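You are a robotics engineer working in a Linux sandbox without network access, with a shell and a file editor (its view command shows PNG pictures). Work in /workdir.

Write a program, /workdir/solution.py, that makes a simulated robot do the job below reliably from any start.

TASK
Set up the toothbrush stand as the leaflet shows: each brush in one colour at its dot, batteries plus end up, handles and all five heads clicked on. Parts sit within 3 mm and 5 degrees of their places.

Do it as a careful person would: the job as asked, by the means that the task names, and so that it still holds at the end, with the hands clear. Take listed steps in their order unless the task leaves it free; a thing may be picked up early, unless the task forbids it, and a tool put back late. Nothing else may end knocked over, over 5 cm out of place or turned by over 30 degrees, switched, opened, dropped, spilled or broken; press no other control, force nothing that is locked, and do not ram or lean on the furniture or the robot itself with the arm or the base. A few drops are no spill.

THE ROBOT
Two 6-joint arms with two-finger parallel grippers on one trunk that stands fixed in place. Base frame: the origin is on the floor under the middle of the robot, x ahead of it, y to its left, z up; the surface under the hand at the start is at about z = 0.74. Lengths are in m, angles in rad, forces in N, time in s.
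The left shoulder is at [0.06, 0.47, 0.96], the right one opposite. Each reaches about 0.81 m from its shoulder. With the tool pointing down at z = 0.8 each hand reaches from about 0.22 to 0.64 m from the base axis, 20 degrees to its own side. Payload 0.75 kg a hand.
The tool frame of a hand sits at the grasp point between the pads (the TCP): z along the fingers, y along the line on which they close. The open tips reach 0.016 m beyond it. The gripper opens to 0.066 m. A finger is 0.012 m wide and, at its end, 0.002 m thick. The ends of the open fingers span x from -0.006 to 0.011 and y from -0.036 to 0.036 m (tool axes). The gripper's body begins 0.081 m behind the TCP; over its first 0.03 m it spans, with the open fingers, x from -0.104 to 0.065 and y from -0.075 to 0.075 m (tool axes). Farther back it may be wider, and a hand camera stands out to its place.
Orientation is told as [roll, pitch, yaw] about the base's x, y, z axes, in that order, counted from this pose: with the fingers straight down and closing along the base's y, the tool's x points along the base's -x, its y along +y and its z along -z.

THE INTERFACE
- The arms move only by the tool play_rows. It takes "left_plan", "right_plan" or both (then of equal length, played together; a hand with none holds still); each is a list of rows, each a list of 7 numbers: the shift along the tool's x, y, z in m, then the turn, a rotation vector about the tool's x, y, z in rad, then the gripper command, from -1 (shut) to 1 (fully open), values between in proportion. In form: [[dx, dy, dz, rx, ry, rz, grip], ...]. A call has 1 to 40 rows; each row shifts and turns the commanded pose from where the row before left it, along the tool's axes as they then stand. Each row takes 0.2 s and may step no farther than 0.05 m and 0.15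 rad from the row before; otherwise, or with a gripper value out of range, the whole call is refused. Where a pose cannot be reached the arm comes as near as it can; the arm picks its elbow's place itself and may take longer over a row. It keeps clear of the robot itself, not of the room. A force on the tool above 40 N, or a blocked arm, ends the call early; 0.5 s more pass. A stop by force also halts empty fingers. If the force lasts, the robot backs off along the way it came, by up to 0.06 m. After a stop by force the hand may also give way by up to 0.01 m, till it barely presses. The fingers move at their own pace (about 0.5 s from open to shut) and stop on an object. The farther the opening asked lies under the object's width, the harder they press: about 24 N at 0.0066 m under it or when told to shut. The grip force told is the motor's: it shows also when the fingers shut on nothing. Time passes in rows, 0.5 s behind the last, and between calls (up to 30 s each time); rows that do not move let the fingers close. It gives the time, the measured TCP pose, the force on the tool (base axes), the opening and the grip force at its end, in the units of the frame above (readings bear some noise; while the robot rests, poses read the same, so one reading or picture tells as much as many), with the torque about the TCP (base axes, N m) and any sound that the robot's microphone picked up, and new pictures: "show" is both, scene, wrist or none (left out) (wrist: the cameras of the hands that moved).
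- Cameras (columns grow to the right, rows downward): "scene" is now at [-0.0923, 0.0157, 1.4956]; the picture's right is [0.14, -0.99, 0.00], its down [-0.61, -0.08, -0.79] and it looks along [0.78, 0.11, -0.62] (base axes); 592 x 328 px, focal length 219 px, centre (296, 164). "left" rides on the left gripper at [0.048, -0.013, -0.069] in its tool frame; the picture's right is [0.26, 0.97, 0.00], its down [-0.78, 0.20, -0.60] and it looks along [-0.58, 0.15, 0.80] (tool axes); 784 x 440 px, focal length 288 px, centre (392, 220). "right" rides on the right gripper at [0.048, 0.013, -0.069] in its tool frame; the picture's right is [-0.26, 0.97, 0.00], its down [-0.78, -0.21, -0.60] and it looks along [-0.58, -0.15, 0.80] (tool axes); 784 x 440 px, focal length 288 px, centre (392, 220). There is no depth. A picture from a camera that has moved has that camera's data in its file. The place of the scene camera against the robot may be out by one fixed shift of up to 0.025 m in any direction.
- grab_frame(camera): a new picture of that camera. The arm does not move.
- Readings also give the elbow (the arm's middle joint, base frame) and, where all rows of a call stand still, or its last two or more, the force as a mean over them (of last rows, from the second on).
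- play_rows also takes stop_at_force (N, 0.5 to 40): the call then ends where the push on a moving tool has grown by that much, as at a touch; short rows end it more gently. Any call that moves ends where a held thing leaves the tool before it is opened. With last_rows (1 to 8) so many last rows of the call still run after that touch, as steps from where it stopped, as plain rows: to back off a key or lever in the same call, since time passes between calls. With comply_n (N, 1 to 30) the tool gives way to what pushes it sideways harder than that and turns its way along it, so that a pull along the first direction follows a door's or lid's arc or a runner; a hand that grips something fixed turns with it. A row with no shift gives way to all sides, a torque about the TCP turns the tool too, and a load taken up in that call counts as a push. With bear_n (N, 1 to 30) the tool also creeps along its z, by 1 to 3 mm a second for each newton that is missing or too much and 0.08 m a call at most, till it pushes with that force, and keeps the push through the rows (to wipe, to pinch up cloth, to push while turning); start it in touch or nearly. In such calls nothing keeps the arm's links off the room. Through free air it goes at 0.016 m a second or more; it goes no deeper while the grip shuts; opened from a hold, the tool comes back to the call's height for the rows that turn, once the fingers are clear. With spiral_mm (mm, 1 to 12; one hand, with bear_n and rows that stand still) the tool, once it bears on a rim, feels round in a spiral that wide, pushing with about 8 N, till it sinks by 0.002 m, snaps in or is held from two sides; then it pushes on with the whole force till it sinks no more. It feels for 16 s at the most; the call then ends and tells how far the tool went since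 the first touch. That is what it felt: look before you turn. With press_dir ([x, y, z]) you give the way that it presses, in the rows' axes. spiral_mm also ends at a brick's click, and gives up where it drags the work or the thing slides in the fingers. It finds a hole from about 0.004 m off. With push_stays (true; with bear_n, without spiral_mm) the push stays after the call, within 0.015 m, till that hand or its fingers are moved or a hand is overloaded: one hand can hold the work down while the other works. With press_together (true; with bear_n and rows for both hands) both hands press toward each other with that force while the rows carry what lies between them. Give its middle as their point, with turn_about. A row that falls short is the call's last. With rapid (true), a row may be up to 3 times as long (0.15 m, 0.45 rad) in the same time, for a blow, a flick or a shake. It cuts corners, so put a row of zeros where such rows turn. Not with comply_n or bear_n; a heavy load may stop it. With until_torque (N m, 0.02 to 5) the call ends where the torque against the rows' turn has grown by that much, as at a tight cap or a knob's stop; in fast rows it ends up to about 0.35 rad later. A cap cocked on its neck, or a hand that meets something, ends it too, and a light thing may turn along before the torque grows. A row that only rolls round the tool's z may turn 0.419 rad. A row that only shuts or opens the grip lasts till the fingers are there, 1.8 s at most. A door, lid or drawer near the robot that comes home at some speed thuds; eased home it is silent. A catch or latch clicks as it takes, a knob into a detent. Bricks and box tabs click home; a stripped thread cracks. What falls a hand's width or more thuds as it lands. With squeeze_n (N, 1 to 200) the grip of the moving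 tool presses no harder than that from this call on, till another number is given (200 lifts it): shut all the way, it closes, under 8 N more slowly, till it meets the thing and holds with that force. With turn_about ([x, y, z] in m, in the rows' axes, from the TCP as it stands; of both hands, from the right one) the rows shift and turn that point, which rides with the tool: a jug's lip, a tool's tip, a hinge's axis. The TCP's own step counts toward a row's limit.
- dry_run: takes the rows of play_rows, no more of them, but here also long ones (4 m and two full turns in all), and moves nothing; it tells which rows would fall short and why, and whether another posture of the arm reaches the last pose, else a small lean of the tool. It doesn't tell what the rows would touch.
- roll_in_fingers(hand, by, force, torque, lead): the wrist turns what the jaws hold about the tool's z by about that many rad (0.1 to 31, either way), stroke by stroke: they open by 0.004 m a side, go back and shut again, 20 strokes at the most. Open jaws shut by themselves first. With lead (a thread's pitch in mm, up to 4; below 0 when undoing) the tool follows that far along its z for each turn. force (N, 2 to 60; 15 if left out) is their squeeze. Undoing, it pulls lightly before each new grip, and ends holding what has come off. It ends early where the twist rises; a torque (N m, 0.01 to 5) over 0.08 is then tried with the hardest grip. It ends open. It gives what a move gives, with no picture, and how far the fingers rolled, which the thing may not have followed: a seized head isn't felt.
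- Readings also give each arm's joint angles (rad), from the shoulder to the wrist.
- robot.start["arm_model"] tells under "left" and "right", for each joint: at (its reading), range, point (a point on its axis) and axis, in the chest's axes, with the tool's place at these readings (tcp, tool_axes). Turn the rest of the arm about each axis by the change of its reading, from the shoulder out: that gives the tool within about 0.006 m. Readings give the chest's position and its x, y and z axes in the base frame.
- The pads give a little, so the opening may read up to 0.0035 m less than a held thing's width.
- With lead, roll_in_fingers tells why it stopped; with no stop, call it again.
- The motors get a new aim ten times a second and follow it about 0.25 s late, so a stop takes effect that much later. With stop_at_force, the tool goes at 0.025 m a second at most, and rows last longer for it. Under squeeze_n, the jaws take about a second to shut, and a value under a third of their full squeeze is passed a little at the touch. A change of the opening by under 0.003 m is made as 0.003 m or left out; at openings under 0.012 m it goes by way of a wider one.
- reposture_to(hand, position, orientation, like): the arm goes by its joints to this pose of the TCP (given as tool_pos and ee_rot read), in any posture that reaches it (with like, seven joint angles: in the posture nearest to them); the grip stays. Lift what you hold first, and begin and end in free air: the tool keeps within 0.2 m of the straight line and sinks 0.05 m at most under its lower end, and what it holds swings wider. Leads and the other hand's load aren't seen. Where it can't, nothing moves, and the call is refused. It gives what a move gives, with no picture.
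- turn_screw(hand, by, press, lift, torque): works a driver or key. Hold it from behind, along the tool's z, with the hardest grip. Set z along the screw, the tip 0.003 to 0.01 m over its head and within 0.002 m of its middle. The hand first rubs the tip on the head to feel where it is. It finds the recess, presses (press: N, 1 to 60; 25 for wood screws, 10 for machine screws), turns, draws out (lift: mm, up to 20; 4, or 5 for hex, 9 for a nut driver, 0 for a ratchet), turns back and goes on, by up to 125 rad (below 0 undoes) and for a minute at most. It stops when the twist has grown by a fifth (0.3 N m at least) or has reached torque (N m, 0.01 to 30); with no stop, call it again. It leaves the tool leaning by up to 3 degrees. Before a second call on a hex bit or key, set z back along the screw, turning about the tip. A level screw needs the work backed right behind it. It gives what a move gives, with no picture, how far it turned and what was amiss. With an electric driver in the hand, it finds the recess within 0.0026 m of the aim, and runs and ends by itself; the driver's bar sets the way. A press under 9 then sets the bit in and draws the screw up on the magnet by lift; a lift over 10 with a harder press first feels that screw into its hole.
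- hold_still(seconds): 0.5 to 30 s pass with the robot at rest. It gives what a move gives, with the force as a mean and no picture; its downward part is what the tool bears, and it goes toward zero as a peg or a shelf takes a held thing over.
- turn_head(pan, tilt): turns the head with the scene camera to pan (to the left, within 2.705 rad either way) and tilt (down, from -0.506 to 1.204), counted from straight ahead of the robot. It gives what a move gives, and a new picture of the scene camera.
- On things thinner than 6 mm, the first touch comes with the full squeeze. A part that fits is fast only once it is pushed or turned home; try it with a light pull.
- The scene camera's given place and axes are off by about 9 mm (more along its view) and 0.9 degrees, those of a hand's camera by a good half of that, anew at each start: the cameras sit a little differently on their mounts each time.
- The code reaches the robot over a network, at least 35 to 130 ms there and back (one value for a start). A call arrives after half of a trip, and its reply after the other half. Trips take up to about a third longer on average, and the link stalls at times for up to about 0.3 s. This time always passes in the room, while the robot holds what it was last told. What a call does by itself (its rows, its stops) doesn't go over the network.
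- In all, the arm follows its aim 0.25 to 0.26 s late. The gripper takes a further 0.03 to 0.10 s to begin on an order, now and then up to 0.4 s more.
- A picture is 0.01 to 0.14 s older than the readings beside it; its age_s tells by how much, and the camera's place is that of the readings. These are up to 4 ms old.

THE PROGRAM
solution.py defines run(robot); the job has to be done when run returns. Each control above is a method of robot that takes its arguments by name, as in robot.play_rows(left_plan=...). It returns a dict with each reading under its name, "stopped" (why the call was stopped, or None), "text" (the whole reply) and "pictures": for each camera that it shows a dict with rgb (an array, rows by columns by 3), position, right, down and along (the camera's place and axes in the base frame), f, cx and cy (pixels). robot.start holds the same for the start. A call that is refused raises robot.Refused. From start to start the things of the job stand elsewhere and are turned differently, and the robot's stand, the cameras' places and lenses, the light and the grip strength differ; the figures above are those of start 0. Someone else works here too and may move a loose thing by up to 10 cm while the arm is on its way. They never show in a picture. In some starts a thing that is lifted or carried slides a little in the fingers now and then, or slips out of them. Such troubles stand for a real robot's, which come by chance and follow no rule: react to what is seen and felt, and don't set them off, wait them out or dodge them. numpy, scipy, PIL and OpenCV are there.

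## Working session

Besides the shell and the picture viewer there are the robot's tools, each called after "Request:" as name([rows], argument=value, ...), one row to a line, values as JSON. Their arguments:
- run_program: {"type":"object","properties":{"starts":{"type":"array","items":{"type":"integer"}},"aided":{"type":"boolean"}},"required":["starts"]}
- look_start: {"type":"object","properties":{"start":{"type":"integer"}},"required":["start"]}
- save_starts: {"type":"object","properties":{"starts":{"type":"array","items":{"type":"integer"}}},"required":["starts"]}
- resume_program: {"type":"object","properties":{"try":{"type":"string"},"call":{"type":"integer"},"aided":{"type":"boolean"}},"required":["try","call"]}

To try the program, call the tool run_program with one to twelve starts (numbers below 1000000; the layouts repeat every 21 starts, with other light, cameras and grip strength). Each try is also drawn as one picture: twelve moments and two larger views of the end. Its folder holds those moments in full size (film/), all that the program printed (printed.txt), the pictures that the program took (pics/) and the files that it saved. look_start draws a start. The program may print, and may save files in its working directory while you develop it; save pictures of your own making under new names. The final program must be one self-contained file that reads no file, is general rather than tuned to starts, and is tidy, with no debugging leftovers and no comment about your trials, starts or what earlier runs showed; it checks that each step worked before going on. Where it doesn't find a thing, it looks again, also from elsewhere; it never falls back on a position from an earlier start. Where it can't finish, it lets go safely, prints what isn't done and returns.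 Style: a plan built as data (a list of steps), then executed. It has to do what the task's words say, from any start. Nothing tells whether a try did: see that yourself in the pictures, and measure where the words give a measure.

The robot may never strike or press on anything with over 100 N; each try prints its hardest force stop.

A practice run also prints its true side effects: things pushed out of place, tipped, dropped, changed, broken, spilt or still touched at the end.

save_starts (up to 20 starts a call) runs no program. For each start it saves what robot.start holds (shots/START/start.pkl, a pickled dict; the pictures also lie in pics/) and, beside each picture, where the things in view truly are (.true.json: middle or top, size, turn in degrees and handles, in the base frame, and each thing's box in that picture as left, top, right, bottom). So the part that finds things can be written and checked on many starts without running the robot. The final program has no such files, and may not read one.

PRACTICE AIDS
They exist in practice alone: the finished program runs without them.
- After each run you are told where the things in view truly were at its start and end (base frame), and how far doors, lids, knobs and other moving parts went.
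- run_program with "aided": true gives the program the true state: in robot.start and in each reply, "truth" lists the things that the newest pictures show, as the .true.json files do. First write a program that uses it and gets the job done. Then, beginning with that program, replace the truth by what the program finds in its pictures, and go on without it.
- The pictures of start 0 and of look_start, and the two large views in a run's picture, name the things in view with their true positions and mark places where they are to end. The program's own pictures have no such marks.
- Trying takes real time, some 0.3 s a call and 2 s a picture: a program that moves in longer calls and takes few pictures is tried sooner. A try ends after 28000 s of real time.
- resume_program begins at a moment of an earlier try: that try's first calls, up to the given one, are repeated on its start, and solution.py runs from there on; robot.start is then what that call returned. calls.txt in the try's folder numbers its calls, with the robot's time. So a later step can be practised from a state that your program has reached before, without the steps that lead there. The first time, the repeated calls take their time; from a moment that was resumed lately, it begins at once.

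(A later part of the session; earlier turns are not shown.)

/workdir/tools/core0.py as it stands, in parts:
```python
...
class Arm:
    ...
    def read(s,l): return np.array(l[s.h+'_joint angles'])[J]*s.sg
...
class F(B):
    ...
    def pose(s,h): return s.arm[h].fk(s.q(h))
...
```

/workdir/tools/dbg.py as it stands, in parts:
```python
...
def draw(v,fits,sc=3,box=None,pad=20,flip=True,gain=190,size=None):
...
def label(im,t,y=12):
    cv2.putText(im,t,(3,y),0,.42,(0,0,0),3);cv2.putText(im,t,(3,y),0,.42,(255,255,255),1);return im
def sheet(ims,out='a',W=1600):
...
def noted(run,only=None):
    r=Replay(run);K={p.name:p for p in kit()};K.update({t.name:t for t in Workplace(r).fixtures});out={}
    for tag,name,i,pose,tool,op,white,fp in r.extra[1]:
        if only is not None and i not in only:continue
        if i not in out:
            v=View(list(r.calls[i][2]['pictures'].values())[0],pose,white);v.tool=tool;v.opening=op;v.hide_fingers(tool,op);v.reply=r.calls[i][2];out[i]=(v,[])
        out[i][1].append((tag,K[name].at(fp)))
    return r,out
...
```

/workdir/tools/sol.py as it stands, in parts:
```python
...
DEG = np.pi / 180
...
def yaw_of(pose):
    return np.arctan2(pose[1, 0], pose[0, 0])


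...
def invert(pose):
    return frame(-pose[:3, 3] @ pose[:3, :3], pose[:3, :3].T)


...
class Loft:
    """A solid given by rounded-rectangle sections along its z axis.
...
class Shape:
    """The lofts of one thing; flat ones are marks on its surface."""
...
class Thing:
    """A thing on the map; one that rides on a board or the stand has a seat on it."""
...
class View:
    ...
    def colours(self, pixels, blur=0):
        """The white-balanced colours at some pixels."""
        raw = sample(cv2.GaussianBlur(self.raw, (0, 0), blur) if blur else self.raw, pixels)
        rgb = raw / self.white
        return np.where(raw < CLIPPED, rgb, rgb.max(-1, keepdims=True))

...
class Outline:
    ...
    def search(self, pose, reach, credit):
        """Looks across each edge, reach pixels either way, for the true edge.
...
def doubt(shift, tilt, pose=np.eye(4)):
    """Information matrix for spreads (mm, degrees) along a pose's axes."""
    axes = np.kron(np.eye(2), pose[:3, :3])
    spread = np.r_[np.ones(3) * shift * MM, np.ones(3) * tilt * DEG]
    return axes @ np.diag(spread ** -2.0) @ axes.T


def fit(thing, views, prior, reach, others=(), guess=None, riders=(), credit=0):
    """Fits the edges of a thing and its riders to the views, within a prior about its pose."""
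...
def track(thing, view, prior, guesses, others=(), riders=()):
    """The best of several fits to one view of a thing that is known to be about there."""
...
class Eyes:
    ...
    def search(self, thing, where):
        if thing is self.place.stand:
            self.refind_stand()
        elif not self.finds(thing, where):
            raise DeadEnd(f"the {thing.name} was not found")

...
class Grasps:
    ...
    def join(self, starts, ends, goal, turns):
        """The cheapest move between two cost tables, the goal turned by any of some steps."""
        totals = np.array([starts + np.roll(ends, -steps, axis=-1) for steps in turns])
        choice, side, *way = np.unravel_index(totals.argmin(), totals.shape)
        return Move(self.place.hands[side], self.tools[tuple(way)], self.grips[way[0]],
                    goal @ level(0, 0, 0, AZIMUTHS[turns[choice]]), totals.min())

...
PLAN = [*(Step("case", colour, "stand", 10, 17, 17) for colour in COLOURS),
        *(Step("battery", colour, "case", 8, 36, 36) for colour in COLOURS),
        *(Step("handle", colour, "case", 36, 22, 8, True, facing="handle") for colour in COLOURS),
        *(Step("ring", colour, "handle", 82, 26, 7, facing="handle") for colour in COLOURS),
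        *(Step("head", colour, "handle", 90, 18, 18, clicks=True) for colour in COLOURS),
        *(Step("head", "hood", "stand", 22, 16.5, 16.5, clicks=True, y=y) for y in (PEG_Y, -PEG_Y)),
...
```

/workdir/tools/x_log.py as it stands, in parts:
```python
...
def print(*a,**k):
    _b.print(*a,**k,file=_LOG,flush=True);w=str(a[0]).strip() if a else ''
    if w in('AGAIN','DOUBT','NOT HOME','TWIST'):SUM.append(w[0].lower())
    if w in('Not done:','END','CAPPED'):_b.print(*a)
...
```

```bash
cd /workdir; A=""; for s in 72 75 70 66 80 67; do i=$(grep -B1 "SKEW tube" runs/030_start$s/trace.txt | head -1 | sed 's/.*\[\([0-9]*\)\]base.*/\1/'); A="$A 030_start$s:$i"; grep -B2 "SKEW tube" runs/030_start$s/trace.txt; done; cd tools; cat > t41.py <<'E'
from dbg import *
import sys
ims=[]
for a in sys.argv[1:]:
    run,js=a.split(':');js=[int(j) for j in js.split(',')]
    r,N=noted(run,js)
    for j in js:
        v,L=N[j];t=[t for g,t in L if t.kind=='tube'][0]
        ims.append(label(draw(v,fit(t,[v],doubt(1e-3,1e-3),3),pad=15,size=(520,520)),f'{run[-2:]} {j}'))
sheet(ims)
E
python t41.py $A; sed -n 135,138p ../src/20_shapes.py
```

```text
  [1102]stand stand m0.98/0.98 n33 [-0.2  0.8 -0.7] [-0.  0.  0.]
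  [1102]base tube m0.96/0.96 n90 [-0.9  2.6  0.1] [ 0.7  0.2 -1.8]
 SKEW tube -1.8 0.96
  [1292]stand stand m0.97/0.97 n23 [-0.3 -0.2  0.1] [ 0. -0.  0.]
  [1292]base tube m0.86/0.86 n77 [ 0.2 -2.6  0.9] [-0.4 -0.1 -0.6]
 SKEW tube -0.6 0.86
  [1222]stand stand m0.98/0.98 n32 [-0.5 -0.1 -0.1] [-0.  0.  0.]
  [1222]base tube m0.88/0.89 n91 [-1.6  2.5 -0.6] [0.4 0.  1.8]
 SKEW tube 1.8 0.88
  [1018]stand stand m0.96/0.96 n23 [-0.1 -0.5  0.2] [-0.  0. -0.]
  [1018]base tube m0.84/0.84 n91 [-2.5  2.4  0.7] [ 0.7 -0.   2.4]
 SKEW tube 2.4 0.84
  [1407]stand stand m0.90/0.94 n167 [ 0.6 -0.1 -0.1] [-0.1 -0.  -0. ]
  [1407]base tube m0.91/0.91 n74 [ 0.5 -3.   0.5] [-0.2  0.   0.1]
 SKEW tube 0.1 0.91
  [1189]stand stand m0.92/0.94 n52 [0.  0.6 1.5] [ 0.   0.1 -0.1]
  [1189]base tube m0.83/0.85 n104 [-0.5 -1.   0.8] [ 0.2  0.1 -1.8]
 SKEW tube -1.8 0.83
TUBE = Shape(Loft([(0, 13, "white"), *((z, (x, y, y), "red") for z, x, y in (
    (21.6, 13, 13), (35, 13.2, 12.8), (50, 14.1, 11.5), (65, 15.5, 9.1), (80, 17, 6.6),
    (95, 18.7, 4.3), (110, 19.9, 2), (122, 21, 0.3)))]))
CUP = Shape(Loft([(0, 25, "yellow"), (82, 28.75, "yellow")]))
```

View /workdir/view/a.png

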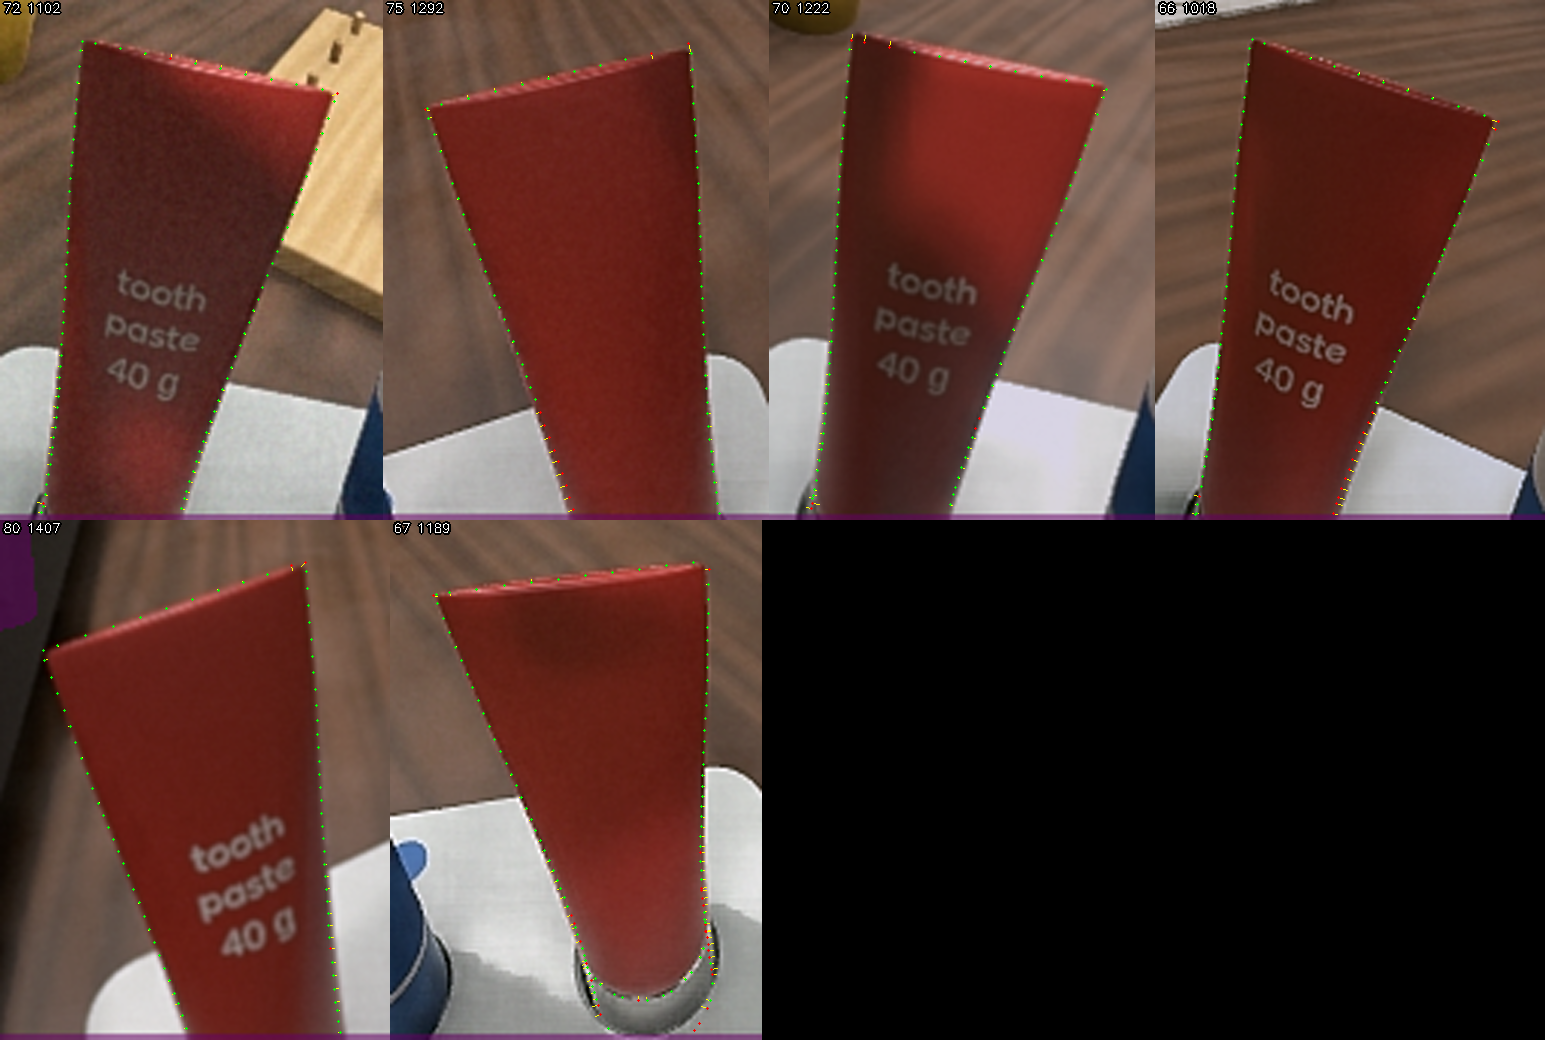

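```bash
cd /workdir; sed -n 1,75p src/20_shapes.py; sed -n '/^class Outline/,/^def bare_edges/p' src/40_vision.py; sed -n '/^def bare_edges/,/^class Ground/p' src/40_vision.py
```

```text
# ------------------------------------------------------------------ shapes

class Loft:
    """A solid given by rounded-rectangle sections along its z axis.

    A section is (z, radius, colour) or (z, (half x, half y, corner), colour),
    in mm; the colour is that of the surface from there to the next section.
    """

    def __init__(self, sections, place=np.eye(4), centres=((0, 0),)):
        self.place = place
        self.centres = np.pad(np.resize(centres, (len(sections), 2)) * MM,
                              ((1, 1), (0, 0)), "edge")
        self.flat = sections[0][0] == sections[-1][0]
        sections = [(sections[0][0], 0, sections[0][2]), *sections,
                    (sections[-1][0], 0, None)]
        self.z = np.array([s[0] for s in sections]) * MM
        self.size = np.array([np.ones(3) * s[1] for s in sections]) * MM
        self.colours = [s[2] for s in sections[:-1]]
        straight = self.size[:, :2] - self.size[:, 2:]
        angles, corners = [], []
        signs = np.array([(1, -1), (1, 1), (-1, 1), (-1, -1), (1, -1)])
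        for side in range(4):
            count = int(straight[:, 1 - side % 2].max() / (2 * MM))
            for share in (np.arange(count) + 0.5) / max(count, 1):
                angles.append(side * np.pi / 2)
                corners.append(signs[side] + share * (signs[side + 1] - signs[side]))
            for share in np.linspace(0, 1, 13)[:None if straight.any() else -1]:
                angles.append((side + share) * np.pi / 2)
                corners.append(signs[side + 1])
        out = np.c_[np.cos(angles), np.sin(angles)]
        rings = self.centres[:, None] + straight[:, None] * corners + self.size[:, None, 2:] * out
        self.rings = np.dstack([rings, self.z[:, None] + 0 * rings[..., 0]])
        self.along = np.c_[-out[:, 1], out[:, 0], 0 * out[:, 0]]
        self.rise = np.diff(self.rings, axis=0)
        self.normals = unit(np.cross(self.along, self.rise))

    def distance(self, points):
        """Distance to the solid (below zero inside), from points of its owner."""
        points = localise(self.place, points)
        z = self.z[1:-1] + 1e-7 * np.arange(len(self.z) - 2)
        half_x, half_y, corner, x, y = (np.interp(points[..., 2], z, column)
                                        for column in np.c_[self.size, self.centres][1:-1].T)
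        dx = np.abs(points[..., 0] - x) - half_x + corner
        dy = np.abs(points[..., 1] - y) - half_y + corner
        side = (np.hypot(np.maximum(dx, 0), np.maximum(dy, 0))
                + np.minimum(np.maximum(dx, dy), 0) - corner)
        end = np.maximum(z[0] - points[..., 2], points[..., 2] - z[-1])
        return (np.hypot(np.maximum(side, 0), np.maximum(end, 0))
                + np.minimum(np.maximum(side, end), 0))

    def outline(self, eye, spacing):
        """Edges seen from the eye, as (colour, points, tangents, inward)."""
        eye = localise(self.place, eye)
        facing = (self.normals * (eye - self.rings[:-1])).sum(-1)
        front = facing > 0
        edges = []
        for k, colour in enumerate(self.colours):
            if self.z[k + 1] - self.z[k] > 2 * MM:
                for i in np.flatnonzero(front[k] != np.roll(front[k], 1)):
                    share = facing[k, i] / (facing[k, i] - facing[k, i - 1])
                    foot, rise, normal = (a[k, i] + share * (a[k, i - 1] - a[k, i])
                                          for a in (self.rings, self.rise, self.normals))
                    count = max(1, int(length(rise) / spacing))
                    points = foot + (np.arange(count)[:, None] + 0.5) / count * rise
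                    edges.append((colour, points, rise + 0 * points, -normal + 0 * points))
            if k:
                ring = self.rings[k]
                run = np.cumsum(length(ring - np.roll(ring, 1, axis=0))) // spacing
                picked = run != np.roll(run, 1)
                below, above = self.colours[k - 1], colour
                convex = (self.rise[k] * self.normals[k - 1]).sum(-1) < -1e-6
                seam = front[k - 1] & front[k] & (below != above)
                lower = front[k - 1] & ~front[k] & convex
class Outline:
    """The visible edge points of a thing in a view, kept in its own or another frame."""

    def __init__(self, view, thing, others=(), relative=np.eye(4)):
        self.view = view
        eye = localise(thing.pose, view.eye)
        spacing = EDGE_SPACING * length(view.eye - thing.middle) / view.focal
        edges = [edge for loft in thing.shape.lofts for edge in loft.outline(eye, spacing)]
        colours = np.concatenate([[edge[0]] * len(edge[1]) for edge in edges] or [[]])
        points, along, inward = (np.vstack([edge[i] for edge in edges] or [np.zeros((0, 3))])
                                 for i in (1, 2, 3))
        world = carry(thing.pose, points)
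        seen = view.shows(world)
        seen[seen] = ~hidden(world[seen], view.eye, [thing, *others])
        self.share = seen.sum() / max(len(seen), 1)
        self.colours, self.points = colours[seen], carry(relative, points[seen])
        self.along, self.inward = (unit(way[seen]) @ relative[:3, :3].T for way in (along, inward))

    def search(self, pose, reach, credit):
        """Looks across each edge, reach pixels either way, for the true edge.

        Credit is what a sharp edge counts for even where its colour is wrong.
        """
        view = self.view
        pixels = view.pixels(carry(pose, self.points))
        along, inward = (view.pixels(carry(pose, self.points + 0.1 * MM * way)) - pixels
                         for way in (self.along, self.inward))
        along = unit(along)
        out = np.c_[-along[:, 1], along[:, 0]]
        self.out = out = out * -np.sign((out * inward).sum(1))[:, None]
        stride = 0.5 if reach < 8 else 1.0
        offsets = stride * np.arange(-int(reach / stride) - 6, int(reach / stride) + 7)
        line = pixels[:, None] + offsets[:, None] * out[:, None]
        rgb = sum(view.colours(line + k * along[:, None]) for k in (-1, 0, 1)) / 3
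        like = np.zeros(rgb.shape[:2])
        for colour in set(self.colours):
            rows = self.colours == colour
            like[rows] = 0.4 * likeness(rgb[rows], colour) + 0.6 * likeness(rgb[rows], colour, True)

        def moved(values, by):
            return values[:, 6 + by:values.shape[1] - 6 + by]

        inside, outside = (sum(moved(like, way * k) for k in (3, 4, 5)) / 3 for way in (-1, 1))
        change = length(moved(rgb, 1) - moved(rgb, -1)) / (length(moved(rgb, 0)) + 0.2)
        free = sample(view.free, line)
        score = (np.sqrt(change) * np.maximum(inside * (1 - 0.6 * outside), credit)
                 * moved(free, -2) * moved(free, 2))
        near = np.exp(-0.5 * (offsets[6:-6] / reach) ** 2)
        best, rows = np.argmax(score * near, axis=1), np.arange(len(pixels))
        window = rgb[rows[:, None], best[:, None] + 6 + np.arange(-4, 5)]
        contrast = unit(window[:, -1] + window[:, -2] - window[:, 0] - window[:, 1])
        slope = np.maximum((np.diff(window, axis=1) * contrast[:, None]).sum(-1), 0) ** 2
        middle = slope @ np.arange(-3.5, 4) / (slope.sum(1) + 1e-12)
        self.found = pixels + (offsets[best + 6] + stride * middle)[:, None] * out
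        rivals = np.where(out @ out.T > 0.7, cdist(self.found, pixels), np.inf)
        own = length(self.found - pixels) < rivals.min(1, initial=np.inf) + 1
        self.weight = ramp(score[rows, best], 0.06, 0.25) * own

    def misfit(self, pose):
        """Pixels from the model's edges to the found ones, and their slope by a nudge."""
        world = carry(pose, self.points)
        local = localise(self.view.pose, world)
        depth = np.maximum(local[:, 2:], 0.002)
        slope = np.c_[self.out, -(self.out * local[:, :2] / depth).sum(1)]
        slope = slope * self.view.focal / depth @ self.view.pose[:3, :3].T
        return (((self.found - self.view.pixels(world)) * self.out).sum(1),
                np.c_[slope, np.cross(world - pose[:3, 3], slope)])


@dataclass
class Fit:
    pose: np.ndarray
    information: np.ndarray
    match: float
    count: int
    share: float
    outlines: list = field(repr=False)
    agreed: np.ndarray = field(repr=False)

    def agreeing(self, colours, unseen=0):
        """The share of the edges of these colours that the pictures bear out."""
        chosen = np.concatenate([np.isin(outline.colours, colours) for outline in self.outlines])
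        return (self.agreed[chosen].sum() + unseen * max(8 - chosen.sum(), 0)) / max(chosen.sum(), 8)

    def merit(self, thing):
        return np.sqrt(self.match * self.agreeing([thing.colour], 0.6 * self.match))


def doubt(shift, tilt, pose=np.eye(4)):
    """Information matrix for spreads (mm, degrees) along a pose's axes."""
    axes = np.kron(np.eye(2), pose[:3, :3])
    spread = np.r_[np.ones(3) * shift * MM, np.ones(3) * tilt * DEG]
    return axes @ np.diag(spread ** -2.0) @ axes.T


def fit(thing, views, prior, reach, others=(), guess=None, riders=(), credit=0):
    """Fits the edges of a thing and its riders to the views, within a prior about its pose."""
    trial = thing.at(thing.pose if guess is None else guess)
    others = [other for other in others if other not in riders and (
        other.shape is not thing.shape or length(other.middle - thing.middle) > 8 * MM)]
    places = [np.eye(4), *(invert(thing.pose) @ rider.pose for rider in riders)]
    reaches = [reach * 0.6 ** k for k in range(9) if reach * 0.6 ** k > 3] + [3, 2.5]
    for number, reach in enumerate(reaches):
        if number in (0, 2, len(reaches) - 1):
            group = [one.at(trial.pose @ place) for one, place in zip([thing, *riders], places)]
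            outlines = [Outline(view, one, [*others, *(two for two in group if two is not one)], place)
                        for view in views for one, place in zip(group, places)]
        for outline in outlines:
            outline.search(trial.pose, reach, credit)
        weight = np.concatenate([outline.weight for outline in outlines])
        scale = max(0.6, reach / 4)
        for _ in range(3):
            errors, slopes = (np.concatenate(parts) for parts in
                              zip(*(outline.misfit(trial.pose) for outline in outlines)))
            trust = weight / (1 + (errors / scale) ** 2) / (1.5 * scale) ** 2
            information = slopes.T @ (slopes * trust[:, None])
            pull = slopes.T @ (trust * errors) + prior @ step_between(trial.pose, thing.pose)
            trial.pose = nudged(trial.pose, np.linalg.solve(information + prior, pull))
    agreed = weight * (np.abs(errors) < 1.3)
    return Fit(trial.pose, information, agreed.sum() / max(len(agreed), 1), len(agreed),
               max(outline.share for outline in outlines), outlines, agreed)


def track(thing, view, prior, guesses, others=(), riders=()):
    """The best of several fits to one view of a thing that is known to be about there."""
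    def worth(found):
        step = step_between(thing.pose, found.pose)
        return found.match + 0.3 * found.agreeing(COLOURS) - 0.01 * step @ prior @ step

    return max((fit(thing, [view], prior, reach, others, guess, riders, 0.3 * (reach < 7))
                for guess, reach in guesses), key=worth)


def bare_edges(thing, view, others=()):
def bare_edges(thing, view, others=()):
    """How well a view shows a thing's edges where they are, whatever their colour."""
    return fit(thing, [view], doubt(0.01, 0.01), 3, others, credit=1)


def evidence(views, colour, points):
    """From -1 (something else) over 0 (unseen) to 1 (that colour) for each point."""
    total, seen = np.zeros((2, *points.shape[:-1]))
    for view in views:
        shown = view.shows(points)
        weight = (0.35 / length(points[shown] - view.eye)) ** 2
        total[shown] += weight * (2 * view.looks(colour, view.pixels(points[shown])) - 1)
        seen[shown] += weight
    return ((total - 0.05) / (seen + 0.1)).astype(np.float32)


class Ground:
```

```bash
cd /workdir/tools; cat > t42.py <<'E'
from dbg import *
import sys,re
TR={72:-3,75:-4,70:0,66:1,80:0,67:-2}
cases=[]
for d in sorted(glob.glob('/workdir/runs/0[23][089]_*')):
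    try:L=open(d+'/trace.txt').read().split('\n')
    except: continue
    for k,l in enumerate(L):
        if l.startswith(' SKEW tube'):
            i=int(re.search(r'\[(\d+)\]',L[k-1])[1]);tr=[x for x in L[max(0,k-6):k] if x.startswith('TRUE')]
            run=d.split('/')[-1];t=TR.get(int(run[9:])) if run[:3]=='030' else (float(tr[0].split('yaw')[1].split()[0]) if tr else None)
            cases.append((run,i,float(l.split()[2]),t))
ims=[]
for run,i,sk,tr in cases:
    r,N=noted(run,[i]);v,L=N[i];t=[t for g,t in L if t.kind=='tube'][0];st=[t for g,t in L if t.kind=='stand'][0]
    out=[]
    for top in [(122,(21,.3,.3)),(122,(21,1,1))]:
      for lo in [(110,(19.9,2,2)),(116,(20.5,1.2,1.2))]:
        l=Loft([(*lo,'red'),(*top,'red')]);l.colours[0]=None
        c=Thing('c','c',Shape(l),'red',st.pose@PLAN[18].seat)
        f=track(c,v,doubt(3,(.2,.2,8)),[(c.pose,4),(c.pose,8),(t.pose,4)])
        out.append((round(yaw_of(invert(st.pose)@f.pose)/DEG,1),round(f.match,2)))
    print(run,tr,sk,' '.join(f'{a}/{b}' for a,b in out))
    ims.append(label(draw(v,f,pad=10,size=(400,300)),run))
sheet(ims)
E
python t42.py
```

```text
029_start42 3.0 4.3 4.1/0.61 3.9/0.6 3.9/0.67 3.9/0.65
029_start42 None -2.0 -1.4/0.63 -1.8/0.58 -0.0/0.68 0.0/0.63
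029_start46 -4.0 -4.0 -3.5/0.57 -3.6/0.52 -2.9/0.55 -2.9/0.5
029_start46 None -2.1 -2.0/0.6 -1.9/0.57 -2.1/0.61 -2.1/0.59
029_start48 -1.0 0.4 0.0/0.62 0.0/0.6 0.2/0.62 -0.5/0.57
029_start50 0.0 0.0 0.6/0.65 0.5/0.6 0.6/0.66 0.9/0.61
029_start51 4.0 4.4 3.2/0.58 -0.5/0.51 1.4/0.63 1.9/0.65
029_start51 None -1.7 -1.4/0.6 -1.2/0.52 -3.6/0.65 -3.0/0.52
029_start53 0.0 -0.3 -1.0/0.63 -0.7/0.57 -0.7/0.66 -1.1/0.61
029_start54 -3.0 0.6 -2.7/0.52 -2.3/0.46 -2.9/0.55 -3.0/0.47
029_start55 0.0 -1.7 -1.4/0.64 -1.5/0.59 -1.6/0.68 -1.7/0.63
029_start59 0.0 1.4 1.3/0.63 1.2/0.58 1.1/0.65 1.2/0.63
030_start66 1 2.4 2.4/0.63 2.0/0.61 1.8/0.67 1.6/0.64
030_start67 -2 -1.8 -1.5/0.67 -1.8/0.63 -1.3/0.64 -2.1/0.63
030_start70 0 1.8 -1.8/0.65 -2.2/0.62 -3.2/0.65 -2.6/0.64
030_start72 -3 -1.8 -2.7/0.63 -2.7/0.53 -2.6/0.63 -2.4/0.62
030_start75 -4 -0.6 -2.5/0.64 -2.1/0.57 -2.0/0.68 -0.6/0.55
030_start80 0 0.1 -1.7/0.64 -2.1/0.55 0.2/0.62 0.1/0.62
```

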